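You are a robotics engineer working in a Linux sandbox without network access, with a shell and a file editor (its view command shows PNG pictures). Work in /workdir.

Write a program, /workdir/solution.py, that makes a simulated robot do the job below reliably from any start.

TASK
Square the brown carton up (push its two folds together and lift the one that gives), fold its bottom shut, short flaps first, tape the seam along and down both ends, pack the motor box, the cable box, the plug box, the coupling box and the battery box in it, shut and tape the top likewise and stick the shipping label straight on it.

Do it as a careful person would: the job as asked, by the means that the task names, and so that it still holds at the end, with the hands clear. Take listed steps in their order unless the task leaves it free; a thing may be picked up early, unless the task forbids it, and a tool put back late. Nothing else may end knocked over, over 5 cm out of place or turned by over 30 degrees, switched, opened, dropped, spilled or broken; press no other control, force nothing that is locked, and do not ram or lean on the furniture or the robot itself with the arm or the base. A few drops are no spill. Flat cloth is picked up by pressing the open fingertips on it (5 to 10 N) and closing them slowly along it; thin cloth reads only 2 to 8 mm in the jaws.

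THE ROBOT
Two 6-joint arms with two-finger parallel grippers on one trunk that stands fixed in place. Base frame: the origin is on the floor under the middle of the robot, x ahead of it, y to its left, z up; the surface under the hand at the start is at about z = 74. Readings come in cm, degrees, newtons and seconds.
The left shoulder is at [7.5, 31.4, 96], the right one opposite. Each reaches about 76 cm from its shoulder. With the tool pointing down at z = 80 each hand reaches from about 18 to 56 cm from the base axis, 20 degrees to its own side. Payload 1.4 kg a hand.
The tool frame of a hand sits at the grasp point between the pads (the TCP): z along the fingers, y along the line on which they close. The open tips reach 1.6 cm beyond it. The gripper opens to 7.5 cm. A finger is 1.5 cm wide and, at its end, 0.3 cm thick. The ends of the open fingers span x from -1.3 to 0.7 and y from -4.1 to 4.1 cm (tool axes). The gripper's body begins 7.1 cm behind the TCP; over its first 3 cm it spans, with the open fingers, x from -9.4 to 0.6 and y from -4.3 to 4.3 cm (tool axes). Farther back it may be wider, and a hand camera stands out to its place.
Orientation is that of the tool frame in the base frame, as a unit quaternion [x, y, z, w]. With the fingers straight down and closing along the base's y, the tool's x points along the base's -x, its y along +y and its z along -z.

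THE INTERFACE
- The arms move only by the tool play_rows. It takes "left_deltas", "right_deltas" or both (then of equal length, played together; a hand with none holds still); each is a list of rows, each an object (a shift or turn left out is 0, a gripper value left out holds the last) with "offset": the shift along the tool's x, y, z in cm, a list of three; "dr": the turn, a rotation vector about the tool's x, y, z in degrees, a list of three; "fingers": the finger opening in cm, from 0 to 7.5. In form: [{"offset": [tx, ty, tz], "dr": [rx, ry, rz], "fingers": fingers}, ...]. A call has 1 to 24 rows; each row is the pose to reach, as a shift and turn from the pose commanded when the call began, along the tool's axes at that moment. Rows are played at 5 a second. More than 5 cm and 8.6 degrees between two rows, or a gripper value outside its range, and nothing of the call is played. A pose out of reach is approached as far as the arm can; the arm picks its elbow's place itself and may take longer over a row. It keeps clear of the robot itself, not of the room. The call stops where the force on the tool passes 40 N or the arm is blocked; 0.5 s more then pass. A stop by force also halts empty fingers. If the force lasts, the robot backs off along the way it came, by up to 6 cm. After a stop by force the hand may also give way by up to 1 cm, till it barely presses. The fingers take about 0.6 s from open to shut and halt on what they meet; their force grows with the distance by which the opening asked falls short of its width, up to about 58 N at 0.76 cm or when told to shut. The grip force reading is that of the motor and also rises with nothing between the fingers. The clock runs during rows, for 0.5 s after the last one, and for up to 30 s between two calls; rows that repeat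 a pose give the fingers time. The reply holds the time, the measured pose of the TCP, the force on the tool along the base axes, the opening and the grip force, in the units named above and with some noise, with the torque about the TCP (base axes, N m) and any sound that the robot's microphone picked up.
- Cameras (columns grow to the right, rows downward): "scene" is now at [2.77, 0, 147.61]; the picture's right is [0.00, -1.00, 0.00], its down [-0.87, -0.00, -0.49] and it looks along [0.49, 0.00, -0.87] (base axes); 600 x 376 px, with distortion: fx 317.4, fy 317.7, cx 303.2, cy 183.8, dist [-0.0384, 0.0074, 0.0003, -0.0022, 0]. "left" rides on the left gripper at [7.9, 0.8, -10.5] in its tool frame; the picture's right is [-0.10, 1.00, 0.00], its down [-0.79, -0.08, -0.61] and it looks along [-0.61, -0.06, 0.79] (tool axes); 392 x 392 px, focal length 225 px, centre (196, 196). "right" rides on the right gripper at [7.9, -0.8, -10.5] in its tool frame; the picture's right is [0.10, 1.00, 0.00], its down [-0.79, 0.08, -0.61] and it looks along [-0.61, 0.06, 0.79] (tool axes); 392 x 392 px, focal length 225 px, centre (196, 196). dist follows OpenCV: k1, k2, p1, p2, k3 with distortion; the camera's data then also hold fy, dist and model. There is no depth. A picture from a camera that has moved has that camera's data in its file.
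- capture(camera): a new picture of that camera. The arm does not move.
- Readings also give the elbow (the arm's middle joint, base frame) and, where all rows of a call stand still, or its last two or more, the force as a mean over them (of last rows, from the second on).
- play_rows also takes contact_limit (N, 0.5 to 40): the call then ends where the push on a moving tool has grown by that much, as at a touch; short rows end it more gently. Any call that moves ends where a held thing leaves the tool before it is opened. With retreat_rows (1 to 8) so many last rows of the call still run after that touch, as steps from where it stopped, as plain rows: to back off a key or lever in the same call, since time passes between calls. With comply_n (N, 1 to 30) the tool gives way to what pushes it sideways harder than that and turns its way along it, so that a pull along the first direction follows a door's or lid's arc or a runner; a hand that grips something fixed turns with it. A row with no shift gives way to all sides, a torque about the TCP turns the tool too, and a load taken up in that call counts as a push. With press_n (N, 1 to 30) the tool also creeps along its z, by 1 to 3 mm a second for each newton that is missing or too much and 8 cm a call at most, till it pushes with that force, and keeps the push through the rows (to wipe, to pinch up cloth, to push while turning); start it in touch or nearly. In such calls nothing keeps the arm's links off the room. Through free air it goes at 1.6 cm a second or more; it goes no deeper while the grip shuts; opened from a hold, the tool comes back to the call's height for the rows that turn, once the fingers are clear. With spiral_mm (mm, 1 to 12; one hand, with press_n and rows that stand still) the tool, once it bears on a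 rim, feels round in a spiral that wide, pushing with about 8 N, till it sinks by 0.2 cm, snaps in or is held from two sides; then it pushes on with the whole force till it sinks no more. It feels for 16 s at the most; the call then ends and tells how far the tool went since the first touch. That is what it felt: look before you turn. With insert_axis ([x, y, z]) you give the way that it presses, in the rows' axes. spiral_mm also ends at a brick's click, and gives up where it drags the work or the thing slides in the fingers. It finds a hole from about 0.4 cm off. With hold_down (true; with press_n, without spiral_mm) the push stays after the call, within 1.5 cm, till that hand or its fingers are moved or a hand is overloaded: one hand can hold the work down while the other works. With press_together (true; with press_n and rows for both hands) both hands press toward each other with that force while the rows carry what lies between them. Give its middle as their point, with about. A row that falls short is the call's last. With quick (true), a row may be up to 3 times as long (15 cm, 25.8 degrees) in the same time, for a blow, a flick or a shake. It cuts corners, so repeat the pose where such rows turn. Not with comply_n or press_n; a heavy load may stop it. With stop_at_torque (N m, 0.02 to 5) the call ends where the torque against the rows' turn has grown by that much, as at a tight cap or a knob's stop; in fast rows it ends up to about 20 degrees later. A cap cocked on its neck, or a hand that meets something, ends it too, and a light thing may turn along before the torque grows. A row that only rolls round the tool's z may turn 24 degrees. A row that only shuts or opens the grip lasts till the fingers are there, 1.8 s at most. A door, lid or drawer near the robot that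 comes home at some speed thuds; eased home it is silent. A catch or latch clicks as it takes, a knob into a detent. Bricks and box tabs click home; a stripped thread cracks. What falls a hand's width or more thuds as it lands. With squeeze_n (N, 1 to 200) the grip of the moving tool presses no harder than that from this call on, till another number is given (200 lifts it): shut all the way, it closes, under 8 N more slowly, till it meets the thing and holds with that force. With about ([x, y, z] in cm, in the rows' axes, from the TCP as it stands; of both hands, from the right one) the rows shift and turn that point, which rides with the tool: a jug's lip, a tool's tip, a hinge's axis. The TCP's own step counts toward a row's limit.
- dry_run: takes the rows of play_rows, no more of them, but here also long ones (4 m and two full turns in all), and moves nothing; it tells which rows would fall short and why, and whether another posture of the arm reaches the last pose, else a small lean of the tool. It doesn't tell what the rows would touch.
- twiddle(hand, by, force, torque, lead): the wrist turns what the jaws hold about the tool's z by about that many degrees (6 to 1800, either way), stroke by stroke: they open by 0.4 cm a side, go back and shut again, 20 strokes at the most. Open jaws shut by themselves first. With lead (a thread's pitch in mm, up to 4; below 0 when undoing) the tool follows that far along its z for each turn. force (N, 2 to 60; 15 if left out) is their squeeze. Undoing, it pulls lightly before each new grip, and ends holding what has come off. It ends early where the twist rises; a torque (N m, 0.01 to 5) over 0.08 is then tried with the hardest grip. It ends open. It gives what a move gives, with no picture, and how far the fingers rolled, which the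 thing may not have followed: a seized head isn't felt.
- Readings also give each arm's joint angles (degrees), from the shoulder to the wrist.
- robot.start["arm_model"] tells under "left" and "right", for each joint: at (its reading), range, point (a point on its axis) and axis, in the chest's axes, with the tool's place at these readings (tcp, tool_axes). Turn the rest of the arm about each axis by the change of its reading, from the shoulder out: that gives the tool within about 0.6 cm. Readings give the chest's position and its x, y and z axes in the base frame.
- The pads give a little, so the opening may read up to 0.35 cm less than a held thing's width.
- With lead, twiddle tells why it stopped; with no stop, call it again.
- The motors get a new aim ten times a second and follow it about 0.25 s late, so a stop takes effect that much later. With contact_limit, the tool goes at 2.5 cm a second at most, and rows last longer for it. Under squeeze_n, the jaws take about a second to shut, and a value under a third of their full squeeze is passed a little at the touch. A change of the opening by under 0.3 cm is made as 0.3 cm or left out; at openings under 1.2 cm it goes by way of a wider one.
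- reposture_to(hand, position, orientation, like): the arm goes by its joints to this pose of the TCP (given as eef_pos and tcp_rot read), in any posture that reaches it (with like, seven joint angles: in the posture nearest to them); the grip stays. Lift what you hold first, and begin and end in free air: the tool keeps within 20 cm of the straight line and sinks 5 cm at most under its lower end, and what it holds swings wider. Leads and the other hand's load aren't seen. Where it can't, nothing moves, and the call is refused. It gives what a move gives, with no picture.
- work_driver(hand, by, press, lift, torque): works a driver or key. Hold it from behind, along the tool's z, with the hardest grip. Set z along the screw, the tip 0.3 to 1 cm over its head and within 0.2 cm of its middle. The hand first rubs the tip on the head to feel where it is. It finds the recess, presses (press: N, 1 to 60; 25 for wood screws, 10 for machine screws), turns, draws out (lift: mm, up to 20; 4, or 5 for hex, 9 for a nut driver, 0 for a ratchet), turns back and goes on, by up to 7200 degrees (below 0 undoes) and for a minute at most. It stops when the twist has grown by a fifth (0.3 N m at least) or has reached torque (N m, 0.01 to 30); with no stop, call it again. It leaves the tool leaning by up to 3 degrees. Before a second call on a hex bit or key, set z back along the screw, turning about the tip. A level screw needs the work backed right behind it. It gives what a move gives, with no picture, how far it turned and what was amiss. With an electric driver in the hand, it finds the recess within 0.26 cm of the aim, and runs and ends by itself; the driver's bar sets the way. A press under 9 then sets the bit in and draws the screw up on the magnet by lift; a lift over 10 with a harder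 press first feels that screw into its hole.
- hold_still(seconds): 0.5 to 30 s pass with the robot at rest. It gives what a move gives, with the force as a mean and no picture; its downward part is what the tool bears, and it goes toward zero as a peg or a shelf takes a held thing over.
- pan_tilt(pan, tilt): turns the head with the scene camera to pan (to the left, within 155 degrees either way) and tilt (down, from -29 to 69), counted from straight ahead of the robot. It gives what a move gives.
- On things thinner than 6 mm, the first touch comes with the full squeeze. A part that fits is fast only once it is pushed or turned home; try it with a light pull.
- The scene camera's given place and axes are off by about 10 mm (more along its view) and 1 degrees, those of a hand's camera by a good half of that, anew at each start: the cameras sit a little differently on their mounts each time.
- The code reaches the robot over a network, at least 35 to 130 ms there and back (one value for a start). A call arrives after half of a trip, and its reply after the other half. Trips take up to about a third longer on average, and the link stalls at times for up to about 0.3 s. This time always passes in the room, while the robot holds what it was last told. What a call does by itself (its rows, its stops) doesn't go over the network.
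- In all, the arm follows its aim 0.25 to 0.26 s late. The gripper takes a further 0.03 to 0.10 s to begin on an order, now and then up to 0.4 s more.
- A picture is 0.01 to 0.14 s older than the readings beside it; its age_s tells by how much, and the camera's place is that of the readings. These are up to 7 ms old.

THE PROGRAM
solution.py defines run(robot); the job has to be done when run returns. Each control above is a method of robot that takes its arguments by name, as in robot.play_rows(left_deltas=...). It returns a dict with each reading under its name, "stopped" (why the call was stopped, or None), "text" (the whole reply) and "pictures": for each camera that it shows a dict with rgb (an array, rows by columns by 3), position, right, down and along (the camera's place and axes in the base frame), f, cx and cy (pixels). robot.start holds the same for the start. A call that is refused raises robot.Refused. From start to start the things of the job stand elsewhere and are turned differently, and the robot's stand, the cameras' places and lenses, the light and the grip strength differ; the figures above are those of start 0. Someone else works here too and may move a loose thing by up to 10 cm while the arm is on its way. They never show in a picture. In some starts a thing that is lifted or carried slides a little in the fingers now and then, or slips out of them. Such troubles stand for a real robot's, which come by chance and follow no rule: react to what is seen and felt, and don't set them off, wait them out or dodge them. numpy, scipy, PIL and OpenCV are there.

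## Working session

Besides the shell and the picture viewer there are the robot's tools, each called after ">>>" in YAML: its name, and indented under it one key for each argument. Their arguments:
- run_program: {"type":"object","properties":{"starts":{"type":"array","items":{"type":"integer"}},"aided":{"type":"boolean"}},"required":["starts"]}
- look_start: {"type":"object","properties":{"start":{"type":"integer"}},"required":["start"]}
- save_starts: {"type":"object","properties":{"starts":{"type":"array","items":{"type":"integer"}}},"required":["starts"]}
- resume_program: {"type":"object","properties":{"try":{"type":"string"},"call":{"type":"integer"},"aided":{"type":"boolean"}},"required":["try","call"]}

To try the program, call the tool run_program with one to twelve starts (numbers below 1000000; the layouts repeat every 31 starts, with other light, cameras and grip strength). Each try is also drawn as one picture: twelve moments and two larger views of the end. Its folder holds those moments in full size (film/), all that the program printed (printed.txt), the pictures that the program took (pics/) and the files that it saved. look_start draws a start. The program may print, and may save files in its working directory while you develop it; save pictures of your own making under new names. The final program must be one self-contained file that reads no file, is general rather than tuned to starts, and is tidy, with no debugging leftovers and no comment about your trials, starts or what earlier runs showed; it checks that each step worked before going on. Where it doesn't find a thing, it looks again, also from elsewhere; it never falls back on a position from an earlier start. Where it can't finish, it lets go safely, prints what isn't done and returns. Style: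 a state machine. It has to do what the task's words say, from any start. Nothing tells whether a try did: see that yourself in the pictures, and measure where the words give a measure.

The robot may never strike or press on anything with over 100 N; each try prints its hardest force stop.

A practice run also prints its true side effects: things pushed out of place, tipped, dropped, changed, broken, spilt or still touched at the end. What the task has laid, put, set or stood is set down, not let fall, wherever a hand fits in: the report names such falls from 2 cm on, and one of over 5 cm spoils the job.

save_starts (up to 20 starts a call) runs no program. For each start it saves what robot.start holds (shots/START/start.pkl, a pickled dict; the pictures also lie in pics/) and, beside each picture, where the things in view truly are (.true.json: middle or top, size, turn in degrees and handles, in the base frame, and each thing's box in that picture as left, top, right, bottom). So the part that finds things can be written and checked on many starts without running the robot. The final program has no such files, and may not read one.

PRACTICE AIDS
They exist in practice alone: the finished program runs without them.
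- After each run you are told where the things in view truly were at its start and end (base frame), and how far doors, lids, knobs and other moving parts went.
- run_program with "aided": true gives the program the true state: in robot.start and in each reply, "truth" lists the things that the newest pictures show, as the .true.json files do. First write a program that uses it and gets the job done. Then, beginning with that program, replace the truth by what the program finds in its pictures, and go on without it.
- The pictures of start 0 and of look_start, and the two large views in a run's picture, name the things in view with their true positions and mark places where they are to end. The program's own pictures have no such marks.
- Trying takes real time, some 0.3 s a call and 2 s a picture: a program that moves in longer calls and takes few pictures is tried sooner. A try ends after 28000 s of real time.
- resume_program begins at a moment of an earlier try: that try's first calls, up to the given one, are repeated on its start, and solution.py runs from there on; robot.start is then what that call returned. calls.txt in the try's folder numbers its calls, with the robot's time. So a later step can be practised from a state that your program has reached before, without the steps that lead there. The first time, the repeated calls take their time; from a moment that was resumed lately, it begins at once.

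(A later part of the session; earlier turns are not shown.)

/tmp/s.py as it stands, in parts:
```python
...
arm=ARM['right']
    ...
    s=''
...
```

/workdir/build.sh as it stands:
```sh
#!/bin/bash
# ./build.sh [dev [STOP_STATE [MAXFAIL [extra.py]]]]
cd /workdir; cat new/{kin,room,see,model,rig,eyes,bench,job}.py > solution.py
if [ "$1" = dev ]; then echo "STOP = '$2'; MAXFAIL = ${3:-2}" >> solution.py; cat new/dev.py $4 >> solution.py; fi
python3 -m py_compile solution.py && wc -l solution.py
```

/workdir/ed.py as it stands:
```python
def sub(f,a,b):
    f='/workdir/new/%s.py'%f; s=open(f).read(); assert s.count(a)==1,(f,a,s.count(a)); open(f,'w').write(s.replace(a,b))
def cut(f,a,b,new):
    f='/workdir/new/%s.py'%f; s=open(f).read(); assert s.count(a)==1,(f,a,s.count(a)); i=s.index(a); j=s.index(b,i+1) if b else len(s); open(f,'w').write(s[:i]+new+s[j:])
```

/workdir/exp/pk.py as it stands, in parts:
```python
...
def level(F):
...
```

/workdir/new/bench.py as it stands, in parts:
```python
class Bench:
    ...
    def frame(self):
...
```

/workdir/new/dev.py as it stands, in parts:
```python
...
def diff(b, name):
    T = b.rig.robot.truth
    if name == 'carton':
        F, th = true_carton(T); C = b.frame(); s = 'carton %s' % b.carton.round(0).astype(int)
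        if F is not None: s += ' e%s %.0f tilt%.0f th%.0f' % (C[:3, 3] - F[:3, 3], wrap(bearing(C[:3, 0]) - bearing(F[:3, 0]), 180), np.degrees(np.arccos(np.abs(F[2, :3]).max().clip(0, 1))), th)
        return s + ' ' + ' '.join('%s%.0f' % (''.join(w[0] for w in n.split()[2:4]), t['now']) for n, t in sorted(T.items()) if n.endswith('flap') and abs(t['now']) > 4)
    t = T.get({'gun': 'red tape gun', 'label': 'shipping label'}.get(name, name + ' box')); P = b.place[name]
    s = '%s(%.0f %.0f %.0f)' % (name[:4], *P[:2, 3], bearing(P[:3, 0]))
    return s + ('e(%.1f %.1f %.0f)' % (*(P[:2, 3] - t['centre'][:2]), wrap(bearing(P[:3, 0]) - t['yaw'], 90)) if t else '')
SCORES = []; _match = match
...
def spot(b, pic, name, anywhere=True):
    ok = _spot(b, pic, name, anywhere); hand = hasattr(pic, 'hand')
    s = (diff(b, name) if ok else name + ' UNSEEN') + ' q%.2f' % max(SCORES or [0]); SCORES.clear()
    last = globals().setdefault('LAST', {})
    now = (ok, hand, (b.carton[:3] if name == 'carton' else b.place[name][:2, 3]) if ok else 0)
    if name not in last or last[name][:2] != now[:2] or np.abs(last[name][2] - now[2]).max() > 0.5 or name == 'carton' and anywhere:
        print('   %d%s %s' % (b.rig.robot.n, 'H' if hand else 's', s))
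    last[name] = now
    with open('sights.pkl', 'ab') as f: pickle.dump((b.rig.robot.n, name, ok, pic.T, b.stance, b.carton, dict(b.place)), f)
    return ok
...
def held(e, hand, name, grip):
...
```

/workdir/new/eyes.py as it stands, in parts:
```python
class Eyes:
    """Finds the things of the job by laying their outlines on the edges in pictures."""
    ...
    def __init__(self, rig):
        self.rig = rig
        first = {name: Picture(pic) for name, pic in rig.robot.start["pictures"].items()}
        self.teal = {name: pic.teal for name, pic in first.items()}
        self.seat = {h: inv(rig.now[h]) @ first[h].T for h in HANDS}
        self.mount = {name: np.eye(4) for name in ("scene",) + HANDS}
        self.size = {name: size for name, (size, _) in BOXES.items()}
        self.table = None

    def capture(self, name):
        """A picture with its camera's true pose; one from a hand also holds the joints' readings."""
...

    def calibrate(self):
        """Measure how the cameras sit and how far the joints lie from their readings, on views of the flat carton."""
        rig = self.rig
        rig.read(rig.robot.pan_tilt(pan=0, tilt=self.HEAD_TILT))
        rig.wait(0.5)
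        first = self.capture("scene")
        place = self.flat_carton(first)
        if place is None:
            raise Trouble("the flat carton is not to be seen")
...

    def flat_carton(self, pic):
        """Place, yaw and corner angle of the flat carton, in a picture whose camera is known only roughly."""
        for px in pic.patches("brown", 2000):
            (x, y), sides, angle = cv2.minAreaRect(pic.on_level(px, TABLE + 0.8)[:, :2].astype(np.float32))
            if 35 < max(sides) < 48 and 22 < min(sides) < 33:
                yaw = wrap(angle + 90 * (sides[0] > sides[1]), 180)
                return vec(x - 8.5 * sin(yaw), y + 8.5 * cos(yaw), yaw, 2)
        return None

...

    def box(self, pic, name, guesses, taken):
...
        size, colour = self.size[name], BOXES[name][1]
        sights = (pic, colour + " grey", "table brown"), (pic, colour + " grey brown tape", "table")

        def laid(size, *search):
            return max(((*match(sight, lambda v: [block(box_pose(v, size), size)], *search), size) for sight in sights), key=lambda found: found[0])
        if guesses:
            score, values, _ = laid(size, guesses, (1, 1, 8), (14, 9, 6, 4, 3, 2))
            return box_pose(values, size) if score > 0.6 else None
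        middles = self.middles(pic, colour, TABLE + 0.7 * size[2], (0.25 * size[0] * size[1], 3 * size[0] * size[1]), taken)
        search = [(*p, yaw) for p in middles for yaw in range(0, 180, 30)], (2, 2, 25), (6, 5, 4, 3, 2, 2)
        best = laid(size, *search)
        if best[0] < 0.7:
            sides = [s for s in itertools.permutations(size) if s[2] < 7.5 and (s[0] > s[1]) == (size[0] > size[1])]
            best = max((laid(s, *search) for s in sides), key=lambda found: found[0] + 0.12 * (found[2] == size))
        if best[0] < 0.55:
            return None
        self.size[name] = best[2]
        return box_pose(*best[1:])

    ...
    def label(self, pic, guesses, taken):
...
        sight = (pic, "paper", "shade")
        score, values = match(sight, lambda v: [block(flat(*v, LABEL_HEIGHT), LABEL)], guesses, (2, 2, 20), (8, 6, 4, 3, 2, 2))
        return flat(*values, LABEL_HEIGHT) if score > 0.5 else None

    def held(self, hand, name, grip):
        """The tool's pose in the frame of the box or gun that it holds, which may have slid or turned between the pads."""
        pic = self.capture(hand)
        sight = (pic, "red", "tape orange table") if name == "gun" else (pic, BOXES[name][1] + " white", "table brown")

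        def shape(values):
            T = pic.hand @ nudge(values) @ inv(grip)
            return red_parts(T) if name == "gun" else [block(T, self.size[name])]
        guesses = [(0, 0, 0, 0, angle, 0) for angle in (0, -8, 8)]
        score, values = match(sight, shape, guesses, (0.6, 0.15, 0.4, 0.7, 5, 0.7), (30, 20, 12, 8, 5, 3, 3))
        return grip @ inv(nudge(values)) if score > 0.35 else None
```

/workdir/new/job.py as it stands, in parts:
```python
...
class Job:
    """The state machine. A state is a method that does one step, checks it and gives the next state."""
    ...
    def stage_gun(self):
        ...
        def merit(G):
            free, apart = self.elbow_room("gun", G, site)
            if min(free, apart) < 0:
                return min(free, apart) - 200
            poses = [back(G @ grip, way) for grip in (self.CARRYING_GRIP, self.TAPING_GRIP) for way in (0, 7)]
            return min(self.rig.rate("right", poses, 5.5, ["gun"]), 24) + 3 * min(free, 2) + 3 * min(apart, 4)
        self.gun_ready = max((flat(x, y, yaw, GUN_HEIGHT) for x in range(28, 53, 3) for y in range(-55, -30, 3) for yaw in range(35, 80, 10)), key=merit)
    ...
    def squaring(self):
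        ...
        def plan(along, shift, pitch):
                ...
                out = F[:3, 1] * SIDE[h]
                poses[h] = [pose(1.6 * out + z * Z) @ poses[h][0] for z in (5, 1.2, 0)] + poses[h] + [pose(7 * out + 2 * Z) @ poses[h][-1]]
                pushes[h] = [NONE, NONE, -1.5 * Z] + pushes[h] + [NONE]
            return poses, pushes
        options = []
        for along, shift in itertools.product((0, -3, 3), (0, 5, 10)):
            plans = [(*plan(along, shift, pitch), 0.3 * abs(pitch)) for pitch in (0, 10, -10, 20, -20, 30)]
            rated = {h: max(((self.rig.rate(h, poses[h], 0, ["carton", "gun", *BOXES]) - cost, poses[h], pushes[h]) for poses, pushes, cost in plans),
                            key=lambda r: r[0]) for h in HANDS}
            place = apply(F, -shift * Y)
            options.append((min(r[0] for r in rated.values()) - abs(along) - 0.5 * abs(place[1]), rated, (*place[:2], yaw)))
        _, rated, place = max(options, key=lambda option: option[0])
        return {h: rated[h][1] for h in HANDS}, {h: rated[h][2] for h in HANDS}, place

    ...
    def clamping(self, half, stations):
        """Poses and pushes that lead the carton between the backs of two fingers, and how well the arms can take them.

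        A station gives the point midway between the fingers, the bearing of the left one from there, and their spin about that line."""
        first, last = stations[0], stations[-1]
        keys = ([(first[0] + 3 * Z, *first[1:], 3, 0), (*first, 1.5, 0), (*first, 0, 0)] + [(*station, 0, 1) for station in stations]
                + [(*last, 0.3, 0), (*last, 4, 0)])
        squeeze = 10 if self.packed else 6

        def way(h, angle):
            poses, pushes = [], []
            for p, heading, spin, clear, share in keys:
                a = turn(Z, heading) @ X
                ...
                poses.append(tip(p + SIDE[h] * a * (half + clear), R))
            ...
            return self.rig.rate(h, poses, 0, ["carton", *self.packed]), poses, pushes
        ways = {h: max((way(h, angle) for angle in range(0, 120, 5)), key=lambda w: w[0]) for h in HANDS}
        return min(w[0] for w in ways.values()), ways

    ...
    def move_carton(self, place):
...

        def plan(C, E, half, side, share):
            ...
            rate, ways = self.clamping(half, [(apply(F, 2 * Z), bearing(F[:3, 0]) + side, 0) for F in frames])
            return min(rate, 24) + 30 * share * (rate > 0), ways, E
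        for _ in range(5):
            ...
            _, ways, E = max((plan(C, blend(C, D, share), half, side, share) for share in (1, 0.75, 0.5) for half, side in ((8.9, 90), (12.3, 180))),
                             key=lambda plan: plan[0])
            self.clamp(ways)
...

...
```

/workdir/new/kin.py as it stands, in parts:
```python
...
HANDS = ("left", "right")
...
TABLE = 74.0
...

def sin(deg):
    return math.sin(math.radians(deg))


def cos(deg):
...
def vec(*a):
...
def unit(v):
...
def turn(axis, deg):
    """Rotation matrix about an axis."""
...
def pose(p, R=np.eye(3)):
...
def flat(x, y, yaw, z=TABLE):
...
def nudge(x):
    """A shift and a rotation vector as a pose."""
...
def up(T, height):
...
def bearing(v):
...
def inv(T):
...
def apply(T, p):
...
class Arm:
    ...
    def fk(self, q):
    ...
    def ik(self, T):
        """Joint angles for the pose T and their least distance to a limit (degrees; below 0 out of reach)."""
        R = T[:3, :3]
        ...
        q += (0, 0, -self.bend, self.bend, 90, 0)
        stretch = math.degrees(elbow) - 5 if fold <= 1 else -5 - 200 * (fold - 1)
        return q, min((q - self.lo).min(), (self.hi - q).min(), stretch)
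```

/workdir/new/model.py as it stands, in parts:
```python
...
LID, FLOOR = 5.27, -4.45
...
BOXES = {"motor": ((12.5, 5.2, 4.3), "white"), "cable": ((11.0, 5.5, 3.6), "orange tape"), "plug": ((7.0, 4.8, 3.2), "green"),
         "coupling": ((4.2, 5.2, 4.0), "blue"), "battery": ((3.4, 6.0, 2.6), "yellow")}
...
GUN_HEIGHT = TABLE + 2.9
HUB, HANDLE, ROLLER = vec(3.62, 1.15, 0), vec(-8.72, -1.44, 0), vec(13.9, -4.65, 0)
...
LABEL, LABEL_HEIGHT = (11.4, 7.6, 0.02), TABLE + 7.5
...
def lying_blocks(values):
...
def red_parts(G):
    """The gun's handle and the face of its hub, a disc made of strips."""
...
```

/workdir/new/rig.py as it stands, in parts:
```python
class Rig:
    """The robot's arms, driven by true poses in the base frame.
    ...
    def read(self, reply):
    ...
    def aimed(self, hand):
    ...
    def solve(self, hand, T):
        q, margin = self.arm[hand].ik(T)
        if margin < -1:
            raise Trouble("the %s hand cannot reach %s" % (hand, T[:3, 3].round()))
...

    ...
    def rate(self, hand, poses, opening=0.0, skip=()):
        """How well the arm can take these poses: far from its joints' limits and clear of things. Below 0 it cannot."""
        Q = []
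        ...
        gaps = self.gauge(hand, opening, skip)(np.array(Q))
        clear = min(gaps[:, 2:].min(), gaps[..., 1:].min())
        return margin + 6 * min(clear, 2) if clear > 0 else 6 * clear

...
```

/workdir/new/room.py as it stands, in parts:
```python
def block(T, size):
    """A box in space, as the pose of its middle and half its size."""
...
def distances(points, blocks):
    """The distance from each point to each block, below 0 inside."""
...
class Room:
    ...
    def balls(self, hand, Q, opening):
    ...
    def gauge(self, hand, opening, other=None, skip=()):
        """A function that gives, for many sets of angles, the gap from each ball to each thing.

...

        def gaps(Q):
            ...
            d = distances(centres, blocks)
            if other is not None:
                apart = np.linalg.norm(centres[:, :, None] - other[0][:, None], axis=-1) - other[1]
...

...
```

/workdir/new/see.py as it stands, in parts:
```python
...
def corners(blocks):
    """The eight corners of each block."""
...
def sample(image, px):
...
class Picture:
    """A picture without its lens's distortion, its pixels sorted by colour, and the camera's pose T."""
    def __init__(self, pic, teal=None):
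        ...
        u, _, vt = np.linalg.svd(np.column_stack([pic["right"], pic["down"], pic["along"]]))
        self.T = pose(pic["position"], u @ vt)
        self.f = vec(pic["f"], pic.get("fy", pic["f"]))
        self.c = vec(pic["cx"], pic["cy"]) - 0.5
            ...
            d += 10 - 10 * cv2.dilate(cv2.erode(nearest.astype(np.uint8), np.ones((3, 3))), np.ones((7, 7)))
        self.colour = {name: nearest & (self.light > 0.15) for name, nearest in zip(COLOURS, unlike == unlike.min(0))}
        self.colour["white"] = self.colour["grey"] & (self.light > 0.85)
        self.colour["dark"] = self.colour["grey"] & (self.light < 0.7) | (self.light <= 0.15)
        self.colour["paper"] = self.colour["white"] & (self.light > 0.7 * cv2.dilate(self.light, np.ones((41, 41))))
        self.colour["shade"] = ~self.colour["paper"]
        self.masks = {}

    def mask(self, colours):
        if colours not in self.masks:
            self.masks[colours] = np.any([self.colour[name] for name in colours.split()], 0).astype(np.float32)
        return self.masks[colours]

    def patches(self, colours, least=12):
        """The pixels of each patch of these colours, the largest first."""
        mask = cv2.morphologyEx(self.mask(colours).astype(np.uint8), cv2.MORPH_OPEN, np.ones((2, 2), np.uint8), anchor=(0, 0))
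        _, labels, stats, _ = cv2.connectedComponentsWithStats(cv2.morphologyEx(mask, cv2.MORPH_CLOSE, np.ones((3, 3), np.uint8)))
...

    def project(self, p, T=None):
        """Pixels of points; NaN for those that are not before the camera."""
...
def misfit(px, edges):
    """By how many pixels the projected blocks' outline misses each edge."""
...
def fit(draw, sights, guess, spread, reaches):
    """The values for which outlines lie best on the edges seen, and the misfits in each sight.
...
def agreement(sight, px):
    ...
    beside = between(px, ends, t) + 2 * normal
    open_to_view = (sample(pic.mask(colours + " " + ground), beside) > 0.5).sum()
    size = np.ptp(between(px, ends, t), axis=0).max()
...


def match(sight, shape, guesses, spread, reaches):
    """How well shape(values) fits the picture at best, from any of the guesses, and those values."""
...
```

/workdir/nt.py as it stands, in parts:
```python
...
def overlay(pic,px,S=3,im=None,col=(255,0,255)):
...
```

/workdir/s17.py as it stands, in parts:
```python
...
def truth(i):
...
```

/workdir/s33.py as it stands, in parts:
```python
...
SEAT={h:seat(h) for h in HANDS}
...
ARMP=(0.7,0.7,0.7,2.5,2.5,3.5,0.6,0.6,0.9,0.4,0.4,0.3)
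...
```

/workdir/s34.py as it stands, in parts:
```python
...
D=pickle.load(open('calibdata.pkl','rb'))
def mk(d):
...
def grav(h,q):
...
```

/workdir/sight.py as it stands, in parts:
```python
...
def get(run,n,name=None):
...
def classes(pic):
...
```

View /workdir/view/a.png

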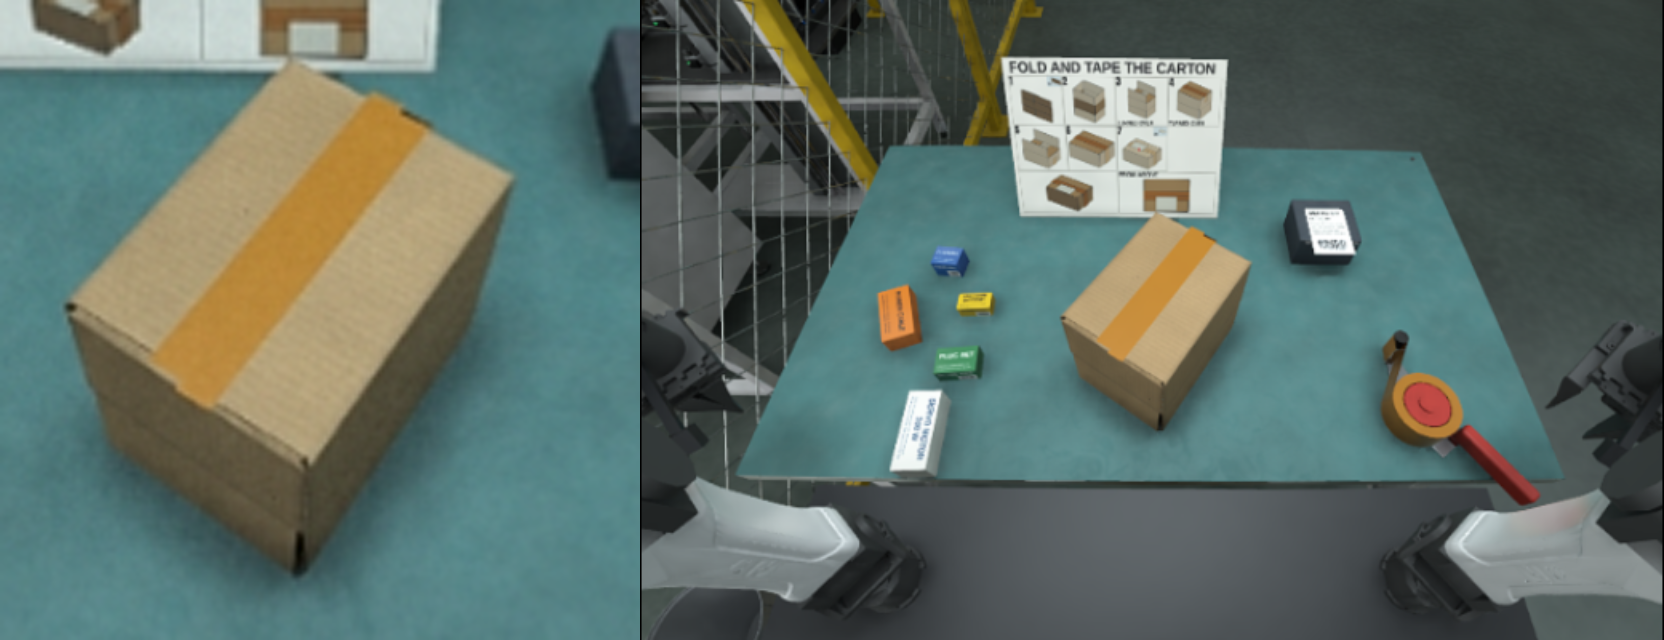

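```bash
cd /workdir; grep -n -A12 "def gun_true" exp/*.py src/dev.py | head -24; python3 - <<'E'
from ed import *
sub('see','''        self.colour = {name: nearest & (self.light > 0.15) for''','''        lit = smooth.max(-1) > 0.17 * self.teal[2]
        self.colour = {name: nearest & lit for''')
sub('see','(self.light < 0.7) | (self.light <= 0.15)','(self.light < 0.7) | ~lit')
sub('see','''        self.colour["shade"] = ~self.colour["paper"]
''','')
cut('see','    def mask(self, colours):','    def patches','''    def mask(self, colours):
        """The pixels of any of these colours; with "not" before them, all others."""
        if colours not in self.masks:
            names = colours.split()
            self.masks[colours] = (np.any([self.colour[name] for name in names if name != "not"], 0) != ("not" in names)).astype(np.float32)
        return self.masks[colours]

''')
sub('see','sample(pic.mask(colours + " " + ground), beside)','sample(pic.mask(colours) + pic.mask(ground), beside)')
sub('eyes','"paper", "shade"','"paper", "not paper"')
sub('eyes','(pic, "red", "tape orange table") if','(pic, "red", "not red") if')
E
cat > s37.py <<'E'
from sight import *
from s33 import SEAT
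pic,_=get('066_start48',242); pic.hand=pic.T@inv(SEAT['right'])
e=Eyes.__new__(Eyes); e.capture=lambda h:pic
import nt
_m=nt.match
def m(*a):
    r=_m(*a); print(r); return r
nt.match=m
g=e.held('right','gun',Job.TAPING_GRIP); 
im=overlay(pic,pic.project(corners(red_parts(pic.hand@inv(Job.TAPING_GRIP)))),2,col=(0,255,0))
if g is not None: overlay(pic,pic.project(corners(red_parts(pic.hand@inv(g)))),2,im)
cv2.imwrite('view/a.png',np.hstack([im,cv2.resize(classes(pic),None,fx=2,fy=2)]))
E
python3 s37.py
```

```text
exp/sq.py:106:def gun_true(g):
exp/sq.py-107-    """true gun pose, roll about the handle line from the readings"""
exp/sq.py-108-    g.capture('scene'); t=g.truth.get('red tape gun')
exp/sq.py-109-    if not t: g.capture('right'); t=g.truth['red tape gun']
exp/sq.py-110-    G=g.now['right']@inv(g.GR); c=vec(*t['centre']); d=unit(t['handles'][0]-c); d0=G[:3,:3]@unit(vec(-9.3,-1.7,0))
exp/sq.py-111-    w=np.cross(d0,d); return pose(c,turn(w,math.degrees(math.asin(np.linalg.norm(w))))@G[:3,:3])
exp/sq.py-112-def score(g,h,Ts,opening=0,skip=('carton',)):
exp/sq.py-113-    r=[g.arm[h].ik(T) for T in Ts]; Q=np.array([q for q,_ in r]); m=min(m for _,m in r)
exp/sq.py-114-    c=g.gauge(h,opening,skip,alone=True)(Q).min()
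exp/sq.py-115-    return min(m,25)+4*min(c,2.5), round(m), round(c,1)
exp/sq.py-116-def put_gun(g):
exp/sq.py-117-    h='right'; T=pose(vec(38,-40,76.9),turn(Z,55))@g.GR
exp/sq.py-118-    g.travel({h:up(T,8)}); g.follow({h:[up(T,0.2)]},step=1.2); free_gun(g); g.grip({h:5.5},3); g.follow({h:[T@pose((0,0,-8))]}); gun(g)
(np.float64(0.6683696153326133), array([ 0.23,  0.09,  0.36,  0.57,  0.34, -0.21]))
```

View /workdir/view/a.png

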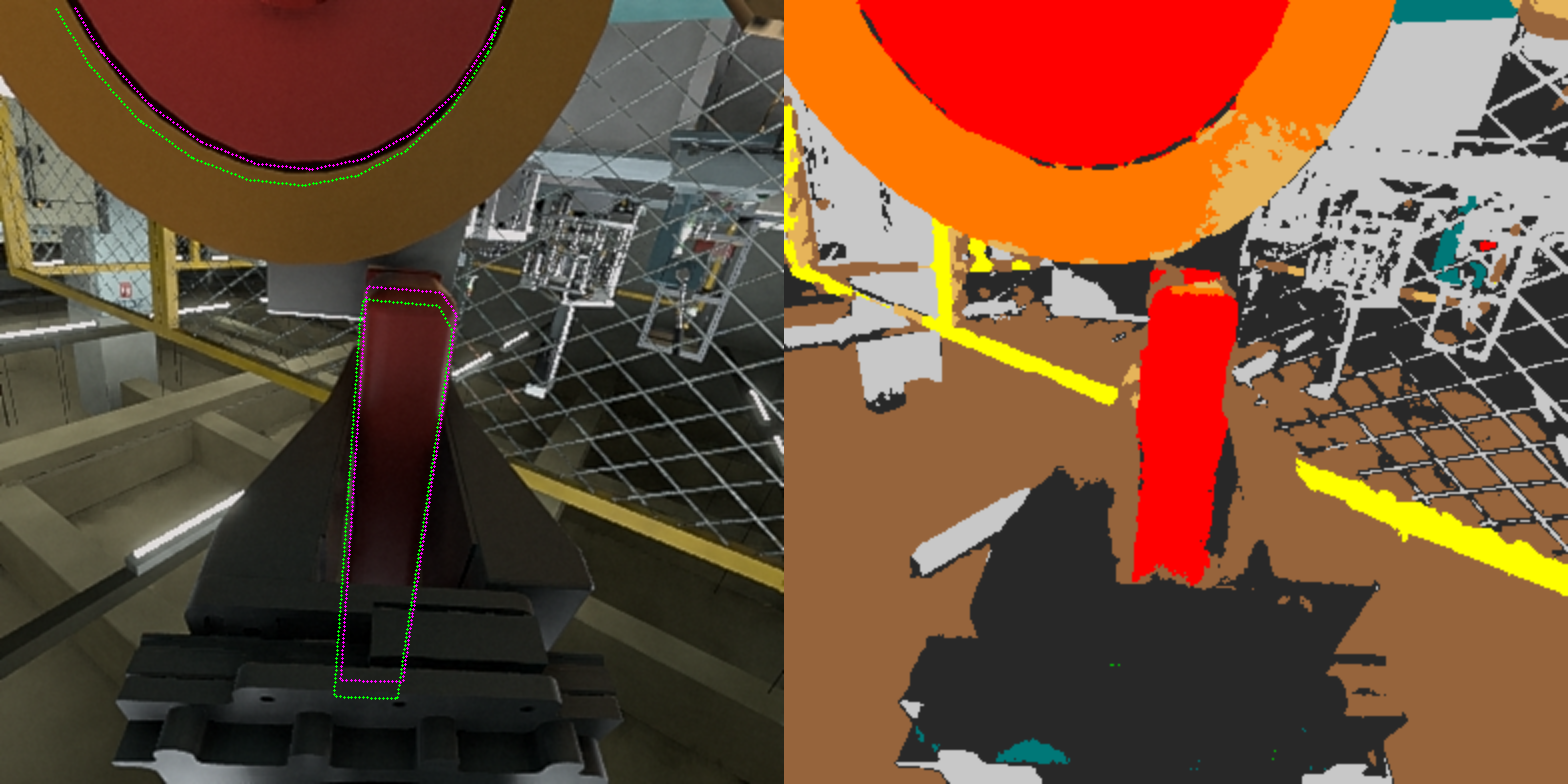

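```bash
cd /workdir; python3 - <<'E'
from ed import *
sub('kin','''        stretch = math.degrees(elbow) - 5 if fold <= 1 else -5 - 200 * (fold - 1)
''','''        stretch = 10 * (self.upper + self.fore - math.hypot(r, h)) - 1
''')
sub('kin','"""Joint angles for the pose T and their least distance to a limit (degrees; below 0 out of reach)."""','"""Joint angles for the pose T and their least distance to a limit (degrees, or mm to the arm\'s full length)."""')
cut('room','''        """A function that gives, for many sets''','''            if other is not None:''','''        """A function that gives, for many sets of angles, the gap from each ball to each thing and to the arm's own upper part.

        other holds the balls of the other arm."""
        blocks, links = self.blocks(skip), len(self.LINKS)

        def gaps(Q):
            centres, radii = self.balls(hand, Q, opening)
            upper = np.concatenate([centres[:, -links:2 - links], np.tile(self.arm[hand].base, (len(centres), 1, 1))], 1)
            own = np.linalg.norm(centres[:, :, None] - upper[:, None], axis=-1).min(-1, keepdims=True) - 7.5
            own[:, -links:] = 99
            d = np.concatenate([distances(centres, blocks), own], -1)
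''')
sub('rig','if margin < -1:','if margin < -4:')
sub('rig','''        clear = min(gaps[:, 2:].min(), gaps[..., 1:].min())
        return margin + 6 * min(clear, 2) if clear > 0 else 6 * clear''','''        clear = 10 * min(gaps[:, 2:].min(), gaps[..., 1:].min(), 2)
        return min(margin, clear) * (1 + max(margin, clear) / 100)''')
sub('rig','''far from its joints' limits and clear of things. Below 0 it cannot.''','''24 when far from its joints' limits and 2 cm clear of things, below 0 if it cannot.''')
sub('see','''        self.T = pose(pic["position"], u @ vt)
''','''        self.T, self.hand = pose(pic["position"], u @ vt), None
''')
sub('dev',"hand = hasattr(pic, 'hand')","hand = pic.hand is not None")
sub('dev',"s + ('e(%.1f %.1f %.0f)' % (*(P[:2, 3] - t['centre'][:2]),","s + ('e(%.1f %.1f %.1f %.0f)' % (*(P[:3, 3] - t['centre']),")
cut('eyes','    def box(self, pic, name','    def held(','''    def level(self, sight, shape, height, guesses, spread, reaches):
        """How well a thing that lies level at this height fits, and its pose. Seen from a hand, the height may be a little off."""
        spread = (*spread, 0.01 if sight[0].hand is None else 0.3)
        score, values = match(sight, lambda v: shape(flat(*v)), [(*guess, height) for guess in guesses], spread, reaches)
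        return (score, flat(*values)) if score and abs(values[3] - height) < 1.5 else (0, None)

    def box(self, pic, name, guesses, taken):
        """Glare may make a box look grey or brown. One that has fallen may lie on another side; then its size is noted anew."""
        size, colour = self.size[name], BOXES[name][1]
        sights = (pic, colour + " grey", "table brown"), (pic, colour + " grey brown tape", "table")

        def laid(size, *search):
            return max(((*self.level(sight, lambda T: [block(T, size)], TABLE + size[2] / 2, *search), size) for sight in sights), key=first)
        if guesses:
            score, T, _ = laid(size, guesses, (1, 1, 8), (14, 9, 6, 4, 3, 2))
            return T if score > 0.55 else None
        middles = self.middles(pic, colour, TABLE + 0.7 * size[2], (0.25 * size[0] * size[1], 3 * size[0] * size[1]), taken)
        search = [(*p, yaw) for p in middles for yaw in range(0, 180, 30)], (2, 2, 25), (6, 5, 4, 3, 2, 2)
        best = laid(size, *search)
        if best[0] < 0.7:
            sides = [s for s in itertools.permutations(size) if s[2] < 7.5 and (s[0] > s[1]) == (size[0] > size[1])]
            best = max((laid(s, *search) for s in sides), key=lambda found: found[0] + 0.12 * (found[2] == size))
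        if best[0] < 0.55:
            return None
        self.size[name] = best[2]
        return best[1]

    def gun(self, pic, guesses):
        if not guesses:
            middles = list(self.middles(pic, "red", GUN_HEIGHT + 2, (8, 70)))
            pairs = [(hub, bearing(hub - handle) - bearing(HUB - HANDLE)) for hub, handle in itertools.permutations(middles, 2)
                     if 9 < np.linalg.norm(hub - handle) < 16]
            guesses = [(*(hub - (turn(Z, yaw) @ HUB)[:2]), yaw) for hub, yaw in pairs]
        sight = (pic, "red", "table tape brown orange")
        score, values = match(sight, lambda v: red_parts(flat(*v, GUN_HEIGHT)), guesses, (1.5, 1.5, 6), (14, 9, 6, 4, 3, 2))
        return flat(*values, GUN_HEIGHT) if score > 0.5 else None

    def label(self, pic, guesses, taken):
        guesses = guesses or [(*p, yaw) for p in self.middles(pic, "paper", LABEL_HEIGHT, (35, 130), taken) for yaw in (0, -30, 30, -60, 60)]
        score, T = self.level((pic, "paper", "not paper"), lambda T: [block(T, LABEL)], LABEL_HEIGHT, guesses, (2, 2, 20), (8, 6, 4, 3, 2, 2))
        return T if score > 0.5 else None

''')
sub('kin','def sin(deg):','''def first(entry):
    return entry[0]


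def sin(deg):''')
sub('eyes','''        first = {name: Picture(pic) for name, pic in rig.robot.start["pictures"].items()}
        self.teal = {name: pic.teal for name, pic in first.items()}
        self.seat = {h: inv(rig.now[h]) @ first[h].T for h in HANDS}''','''        pics = {name: Picture(pic) for name, pic in rig.robot.start["pictures"].items()}
        self.teal = {name: pic.teal for name, pic in pics.items()}
        self.seat = {h: inv(rig.now[h]) @ pics[h].T for h in HANDS}''')
s=open('new/eyes.py').read(); a=s.index('    def calibrate'); b=s.index('    def flat_carton')
import re
s=s[:a]+re.sub(r'\blast\b','after',re.sub(r'\bfirst\b','before',s[a:b]))+s[b:]; open('new/eyes.py','w').write(s)
sub('see','key=lambda found: found[0])','key=first)')
s=open('new/job.py').read()
for k in ('key=lambda r: r[0])','key=lambda option: option[0])','key=lambda w: w[0])','key=lambda plan: plan[0])'): s=s.replace(k,'key=first)')
s=s.replace('''        first, last = stations[0], stations[-1]
        keys = ([(first[0] + 3 * Z, *first[1:], 3, 0), (*first, 1.5, 0), (*first, 0, 0)] + [(*station, 0, 1) for station in stations]
                + [(*last, 0.3, 0), (*last, 4, 0)])''','''        start, stop = stations[0], stations[-1]
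        keys = ([(start[0] + 3 * Z, *start[1:], 3, 0), (*start, 1.5, 0), (*start, 0, 0)] + [(*station, 0, 1) for station in stations]
                + [(*stop, 0.3, 0), (*stop, 4, 0)])''')
s=s.replace('min(self.rig.rate("right", poses, 5.5, ["gun"]), 24)','self.rig.rate("right", poses, 5.5, ["gun"])').replace('return min(rate, 24) + 30 * share','return rate + 30 * share')
open('new/job.py','w').write(s)
E
cat > exp/t1.py <<'E'
def patch(job):
    e=job.eyes
    if not hasattr(e,'teal'): e.teal={n:Picture(job.rig.robot.capture(camera=n)['pictures'][n]).teal for n in ('scene','left','right')}
    globals()['JOB']=job
_follow=Rig.follow
def follow(g,paths,**k):
    b=JOB.bench
    if k.get('deg')!=3: return _follow(g,paths,**k)
    for T,F in zip(paths['right'],k['push']['right']) if SPLIT else [(None,None)]:
        n=len(g.heard)
        _follow(g,{'right':[T]},step=1,deg=3,push={'right':[F]}) if SPLIT else _follow(g,paths,**k)
        JOB.eyes.capture('scene'); t=g.robot.truth.get('red tape gun'); S=inv(up(b.frame(),LID)); G=g.now['right']@inv(b.hold[2]); s=''
        if t:
            c=vec(*t['centre']); d=unit(t['handles'][0]-c); d0=G[:3,:3]@unit(vec(-9.3,-1.7,0)); w=np.cross(d0,d)
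            P=S@pose(c,turn(w,math.degrees(math.asin(np.linalg.norm(w))))@G[:3,:3]); s='true %s %.0f'%(apply(P,(14.1,-5,0)),math.degrees(math.atan2(-P[2,0],-P[0,0])))
        t=g.robot.truth.get('brown carton inside')
        print('  ',g.robot.n,'aim',apply(S,apply(g.aimed('right'),g.point['right'])),S[:3,:3]@g.push['right'],'read',apply(S@G,ROLLER),s,'F',(S[:3,:3]@g.robot.last['right_force']).round(),g.heard[n:],t and (t['top'],t['yaw']))
Rig.follow=follow
SPLIT=True
E
./build.sh dev turn_upright 1 exp/t1.py
```

```text
1842 solution.py
```

>>> resume_program:
  try: "066_start48"
  call: 224
  aided: true

```text
start 48: the program ran to its end; ended at 483 s after 73 calls; force stops 0; side effects: none; picture: runs/070_start48/film.png
truly, at the start (base frame, cm): brown carton middle [39.0, 8.5, 74.2], turned -90.0 degrees; motor box middle [26.4, 36.3, 76.1], turned -177.0 degrees; brown carton inside top [34.5, 8.5, 82.8], turned -90.0 degrees; cable box middle [61.4, 12.4, 75.8], turned 146.0 degrees; plug box middle [38.8, 33.5, 75.6], turned -85.0 degrees; coupling box middle [60.5, 40.1, 76.0], turned -95.0 degrees; battery box middle [65.4, 28.4, 75.3], turned -27.0 degrees; shipping label middle [64.5, -33.0, 81.5], turned -90.0 degrees; brown carton back bottom flap middle [29.6, -8.5, 75.2], turned to 0.0 degrees (shut 90.0, open 0.0); brown carton front bottom flap middle [29.6, 8.5, 74.2], turned to 0.0 degrees (shut 90.0, open 0.0); brown carton left bottom flap middle [30.0, 12.0, 74.9], turned to 0.0 degrees (shut 90.0, open 0.0); brown carton back wall middle [39.0, -8.5, 75.2], turned to 178.0 degrees (shut 90.0, open 0.0); brown carton left wall middle [39.0, 12.0, 74.9], turned to 2.0 degrees (shut 90.0, open 0.0); brown carton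 left top flap middle [48.0, 12.0, 74.9], turned to 0.0 degrees (shut 90.0, open 0.0); brown carton back top flap middle [48.4, -8.5, 75.2], turned to 0.0 degrees (shut 90.0, open 0.0); brown carton front top flap middle [48.4, 8.5, 74.2], turned to 0.0 degrees (shut 90.0, open 0.0)
truly, at the end (base frame, cm): brown carton middle [37.6, -7.6, 87.6], turned -33.0 degrees; motor box middle [26.4, 36.3, 76.1], turned -177.0 degrees; brown carton inside top [42.4, -0.3, 92.1], turned -33.0 degrees; cable box middle [47.8, 46.3, 75.8], turned -159.0 degrees; plug box middle [38.8, 33.5, 75.6], turned -85.0 degrees; coupling box middle [60.5, 40.1, 76.0], turned -95.0 degrees; battery box middle [51.1, 33.2, 75.3], turned -87.0 degrees; shipping label middle [64.5, -33.0, 81.5], turned -90.0 degrees; red tape gun middle [28.0, -45.8, 76.9], turned 33.0 degrees
truly, parts that move: brown carton back bottom flap turns from 90 (shut) to 0 (open) degrees: 0 at the start, -0.1 to 90.3 on the way, 90.3 at the end; brown carton front bottom flap turns from 90 (shut) to 0 (open) degrees: 0 at the start, -0.1 to 90.3 on the way, 90.3 at the end; brown carton left bottom flap turns from 90 (shut) to 0 (open) degrees: 0 at the start, 0 to 157.4 on the way, 92.5 at the end; brown carton back wall turns from 90 (shut) to 0 (open) degrees: 178 at the start, 45 to 178 on the way, 92.2 at the end; brown carton left wall turns from 90 (shut) to 0 (open) degrees: 2 at the start, 2 to 135 on the way, 87.8 at the end; brown carton left top flap turns from 90 (shut) to 0 (open) degrees: 0 at the start, 0 to 0 on the way, -0 at the end; brown carton back top flap turns from 90 (shut) to 0 (open) degrees: 0 at the start, 0 to 6.1 on the way, 0.2 at the end; brown carton front top flap turns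 from 90 (shut) to 0 (open) degrees: 0 at the start, -4.7 to 1.5 on the way, 0.5 at the end
.0 2) q0.73
   230s coup(60 40 175)e(-0.8 0.2 -0.0 -0) q0.84
   230s batt(51 33 2)e(-0.5 0.2 -0.0 -1) q0.70
   230s cabl(47 47 -158)e(-0.6 0.2 -0.0 1) q0.84
   232H gun(28 -46 35)e(0.7 -0.2 0.0 1) q0.81
   245 held gun [-0.3  0.  -0.3] [ 0.5 -2.7 -0.4] q0.61
   248 aim [15.   0.  -4.9] [0. 0. 0.] read [15.  -0.1 -5.7] true [14.8 -1.4 -6.1] 92 F [ 8.  7. -2.] [] None
   251 aim [13.6  0.  -4.9] [0. 0. 0.] read [13.7 -0.2 -4.9] true [13.6 -1.5 -5.2] 92 F [ 9.  7. -1.] [] None
   253 aim [13.5  0.  -4.9] [-6. -0.  0.] read [13.3 -0.2 -5. ] true [13.7 -1.4 -5.4] 92 F [13.  5. -1.] [] None
   255 aim [13.5  0.  -1.5] [-6. -0.  2.] read [13.3  0.1 -1.4] true [13.5 -1.1 -1.9] 92 F [ 5. -2. -9.] ['rip'] None
   257 aim [13.5  0.   0.5] [-5. -0.  2.] read [12.3  0.9  1.5] true [11.4 -0.1  1.3] 89 F [ 2. -1. -5.] ['rip'] None
   259 aim [13.   0.   1.7] [-3. -0.  2.] read [8.7 0.3 3. ] true [ 8.5 -0.8  2.7] 89 F [ 7.  4. -1.] [] None
   261 aim [11.5  0.   1.7] [-1.  0.  0.] read [ 9.8 -0.2  1.8] true [ 9.7 -1.4  1.3] 94 F [8. 7. 1.] [] None
   263 aim [11.5  0.   1.2] [-2.  0. -7.] read [10.  -0.3  1.4] true [10.1 -1.5  1.2] 95 F [6. 5. 7.] ['rip'] None
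   265 aim [8.  0.  1.2] [-2.  0. -8.] read [ 6.4 -0.2  1.5] true [ 6.2 -1.1  1.3] 98 F [5. 4. 6.] ['rip'] None
   267 aim [3.  0.  1.2] [-2.  0. -8.] read [ 1.4 -0.1  1.5] true [ 1.3 -1.   1.3] 98 F [4. 5. 7.] ['rip'] None
   270 aim [-4.   0.   1.2] [-1.  0. -8.] read [-4.8  0.   1.6] true [-4.5 -0.6  1.3] 119 F [1. 3. 5.] ['rip, rip'] None
   272 aim [-11.    0.    1.1] [ 0.  0. -7.] read [-10.3  -0.5   1.4] true [-9.5 -1.3  1.2] 149 F [ 4. -5.  2.] ['rip, rip'] ([42.4, -0.3, 92.1], -33.0)
   276 aim [-12.3   0.    1.1] [ 0.  0. -5.] read [-11.5  -0.6   1.5] true [-10.7  -1.4   1.3] 152 F [ 4. -5. -0.] ['rip'] ([42.4, -0.3, 92.1], -33.0)
   278 aim [-13.3   0.    0.6] [ 1. -0. -3.] read [-12.   -0.8   1.5] true [-11.2  -1.5   1.2] 152 F [ 5. -5. -1.] [] ([42.4, -0.3, 92.1], -33.0)
   280 aim [-13.5   0.   -1.5] [ 2. -0. -1.] read [-11.3  -0.9   1.4] true [-10.5  -1.5   1.4] 154 F [-0.  1.  4.] [] ([42.4, -0.3, 92.1], -33.0)
   282 aim [-13.5   0.   -1.8] [7. 0. 0.] read [-9.1 -3.   1.5] true [-8.6 -3.8  1.3] 158 F [-1.  1.  2.] [] ([42.4, -0.3, 92.1], -33.0)
   284 aim [-13.5   0.   -5.3] [ 8. -0. -1.] read [-7.  -4.9  1.2] true [-6.5 -5.7  1.4] 166 F [-2.  0.  8.] [] ([42.4, -0.3, 92.1], -33.0)
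Could not tape the bottom: no tape came off along the near end.
   !! call 287 heard snap
[297 t=483] tape_bottom cpu7
```

```bash
cd /workdir; cat > s37.py <<'E'
from sight import *
from s33 import SEAT
ims=[]
def disc(G,c,r,h,n=15): return [block(G@pose(c,turn(Z,a)),(2*r*cos(n/2),2*r*sin(n/2),h)) for a in np.arange(0,180,n)]
for run,f in (('066_start48',242),('070_start48',245)):
    pic,_=get(run,f); pic.hand=pic.T@inv(SEAT['right']); grip=Job.TAPING_GRIP
    def draw(v):
        G=pic.hand@nudge(v)@inv(grip)
        return [pic.project(corners(b)) for b in (red_parts(G),disc(G,HUB,5.35,4.8,7.5))]
    S=[(pic,'red','not red'),(pic,'orange tape yellow','not orange tape yellow red')]
    for use in ([0],[1],[0,1]):
        v,m=fit(lambda v:[draw(v)[i] for i in use],[S[i] for i in use],np.zeros(6),(0.6,0.15,0.4,0.7,5,0.7),(30,20,12,8,5,3,3))
        print(v,[(len(k),np.median(np.abs(k)).round(2)) for k in m],apply(nudge(v)@inv(grip),ROLLER)-apply(inv(grip),ROLLER))
    im=None
    for px in draw(np.zeros(6)): im=overlay(pic,px,2,im,col=(0,255,0))
    for px in draw(v): im=overlay(pic,px,2,im)
    ims.append(im[:520])
cv2.imwrite('view/a.png',np.hstack(ims))
E
python3 s37.py
```

```text
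[ 0.22  0.08  0.35  0.59  0.17 -0.21] [(242, np.float64(0.69))] [ 0.24 -0.02  0.32]
[ 0.23 -0.01  0.46  0.51 -1.1   0.14] [(147, np.float64(0.22))] [ 0.15 -0.    0.84]
[ 0.17  0.1   0.67  0.53 -0.27 -0.61] [(239, np.float64(1.42)), (149, np.float64(0.88))] [ 0.18 -0.14  0.78]
[-0.29  0.07 -0.26  0.53 -3.07 -0.35] [(236, np.float64(0.6))] [-0.5  -0.08  0.76]
[-0.18 -0.01  0.29 -0.05 -0.53 -0.03] [(149, np.float64(0.27))] [-0.21 -0.02  0.46]
[-0.02  0.08  1.15  0.5   6.09 -0.92] [(234, np.float64(1.04)), (150, np.float64(0.42))] [ 0.32 -0.25 -0.82]
```

View /workdir/view/a.png

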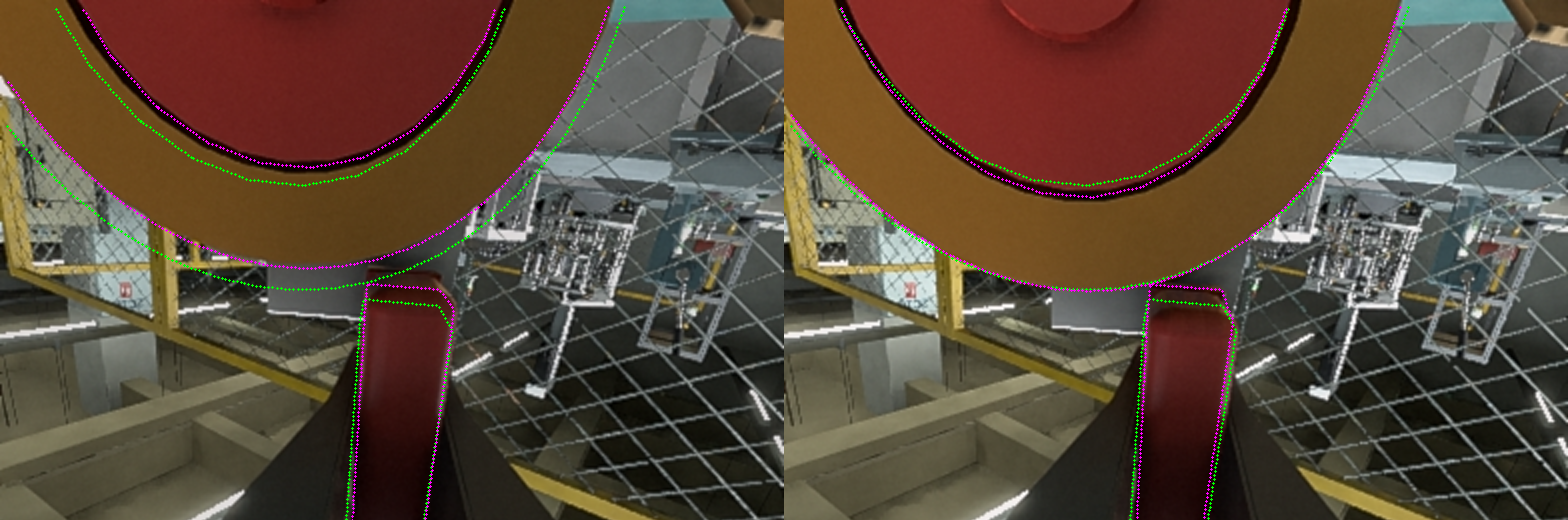

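```bash
cd /workdir; cat > s38.py <<'E'
from s34 import *
keys=list(D)[:3]
def prep(d):
    x,pics,edges,tr=D[d]; out=[]
    for k,h in enumerate(HANDS):
        own=[(mk(p),e) for (c,p),e in zip(pics,edges) if c==h]; prev=[Rig.PARKED]+[p.readings for p,_ in own]
        out+=[(k,h,p,tuple(a[::4] for a in e),grav(h,p.readings),np.clip((p.readings-prev[i])/3,-1,1)) for i,(p,e) in enumerate(own)]
    return out
P=[prep(d) for d in keys]
def solve(flex,play):
    sp=np.concatenate([vec(.2,.2,.2,1,1,1)*flex,vec(.3,.3,.3,.5,.5,.5)*play]+[(3,3,2)+ARMP*2]*len(keys))
    def res(v):
        v=v*sp; r=[]
        for d,views,w in zip(keys,P,v[12:].reshape(-1,27)):
            pts=corners(lying_blocks((*(D[d][0][:3]+w[:3]),2)))
            for k,h,p,e,G,S in views:
                a=w[3+12*k:15+12*k]
                r.append(misfit(p.project(pts,ARM[h].fk(p.readings+a[:6]+v[:6]*G+v[6:12]*S)@SEAT[h]@nudge(a[6:])),e))
        return np.concatenate(r)
    s=least_squares(lambda v:np.concatenate([res(v),v]),np.zeros(len(sp)),loss='soft_l1',f_scale=2); v=s.x*sp
    print(flex,play,np.sqrt(np.mean(np.minimum(res(s.x)**2,4))).round(3),v[:12])
    for d,w in zip(keys,v[12:].reshape(-1,27)): print('   ',D[d][0][:3]+w[:3]-D[d][3],w[3:9],w[15:21])
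for a in ((1e-6,1e-6),(1,1e-6),(1e-6,1),(1,1)): solve(*a)
print(np.array([v[4] for v in P[0]]))
E
time python3 s38.py
```

```text
1e-06 1e-06 0.77 [ 0.  0.  0.  0. -0.  0. -0. -0.  0. -0.  0. -0.]
    [-0.03  0.29  0.59] [-0.13 -0.18  0.95 -1.17  0.57 -0.56] [ 0.51  0.7  -0.37 -1.   -0.75 -4.78]
    [1.24 0.03 0.15] [-0.19 -0.87  0.55 -2.72  1.04  0.2 ] [-0.37 -0.08 -0.15 -2.57 -0.66 -4.97]
    [1.15 0.83 0.54] [-1.15 -0.3   0.57 -1.67  0.73 -1.07] [ 0.03  0.59 -0.63 -3.37 -1.77 -1.08]
1 1e-06 0.686 [ 0.    0.08  0.13  0.44  0.14  0.65 -0.   -0.    0.   -0.   -0.    0.  ]
    [-0.19  0.34  0.52] [ 0.02 -0.6   0.33 -0.85  0.64 -0.43] [ 0.54 -0.61 -0.07 -1.4  -0.84 -4.65]
    [0.89 0.06 0.1 ] [ 0.16 -2.11  0.94 -3.06  1.21  0.53] [-0.1  -1.05  0.13 -2.94 -0.68 -4.68]
    [0.95 0.82 0.51] [-0.89 -1.16  0.45 -1.96  0.95 -0.92] [ 0.18 -0.63 -0.28 -3.84 -1.69 -0.8 ]
1e-06 1 0.605 [ 0.    0.   -0.    0.    0.   -0.   -0.2  -0.07  0.01 -0.08 -0.11 -0.07]
    [0.22 0.39 0.56] [-0.41  0.01  0.24 -0.75  0.49 -0.94] [ 0.55  1.06 -0.91 -0.97 -0.61 -4.75]
    [1.34 0.02 0.03] [-0.21 -0.38  0.06 -2.65  1.    0.06] [-0.43  0.33 -0.69 -2.36 -0.73 -4.89]
    [1.37 0.78 0.3 ] [-1.11  0.36 -0.12 -1.73  0.73 -1.36] [-0.1   0.39 -0.69 -3.38 -1.68 -0.99]
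1 1 0.542 [ 0.    0.08  0.07  0.33  0.37  0.19 -0.18 -0.1   0.03 -0.07 -0.12 -0.05]
    [0.   0.48 0.56] [-0.37 -0.57  0.13 -0.59  0.5  -0.86] [ 0.69 -0.41 -0.26 -1.32 -0.67 -4.58]
    [0.96 0.04 0.05] [ 0.05 -1.6   0.75 -2.99  1.05  0.37] [-0.21 -0.69 -0.17 -2.61 -0.79 -4.72]
    [1.2  0.79 0.29] [-0.96 -0.71  0.12 -1.91  0.84 -1.25] [-0.03 -0.94 -0.02 -3.83 -1.7  -0.79]
[[ 0.    2.38  4.41  0.25  0.12 -0.05]
 [ 0.    1.93  4.35  0.46 -0.29  0.07]
 [ 0.    9.61  3.88 -0.24 -0.33  0.03]
 [ 0.    7.67  3.73 -0.37  0.19 -0.11]
 [ 0.    7.49  3.12 -0.4   0.38  0.09]
 [ 0.    0.17  3.81 -0.18  0.43  0.01]
 [ 0.    7.43  3.88 -0.17  0.    0.03]
 [ 0.    5.08  4.19  0.12  0.22 -0.08]
 [ 0.    8.59  4.02 -0.13 -0.03  0.02]
 [ 0.    9.84  4.27  0.23 -0.05  0.03]
 [ 0.    6.56  4.56  0.45 -0.24  0.09]
 [ 0.    3.65  4.14  0.76 -0.07  0.12]
 [ 0.    2.92  4.13  0.78  0.19 -0.13]
 [ 0.    9.75  4.25  0.16  0.37 -0.03]]
real	0m30.940s
user	0m36.552s
sys	0m0.124s
```

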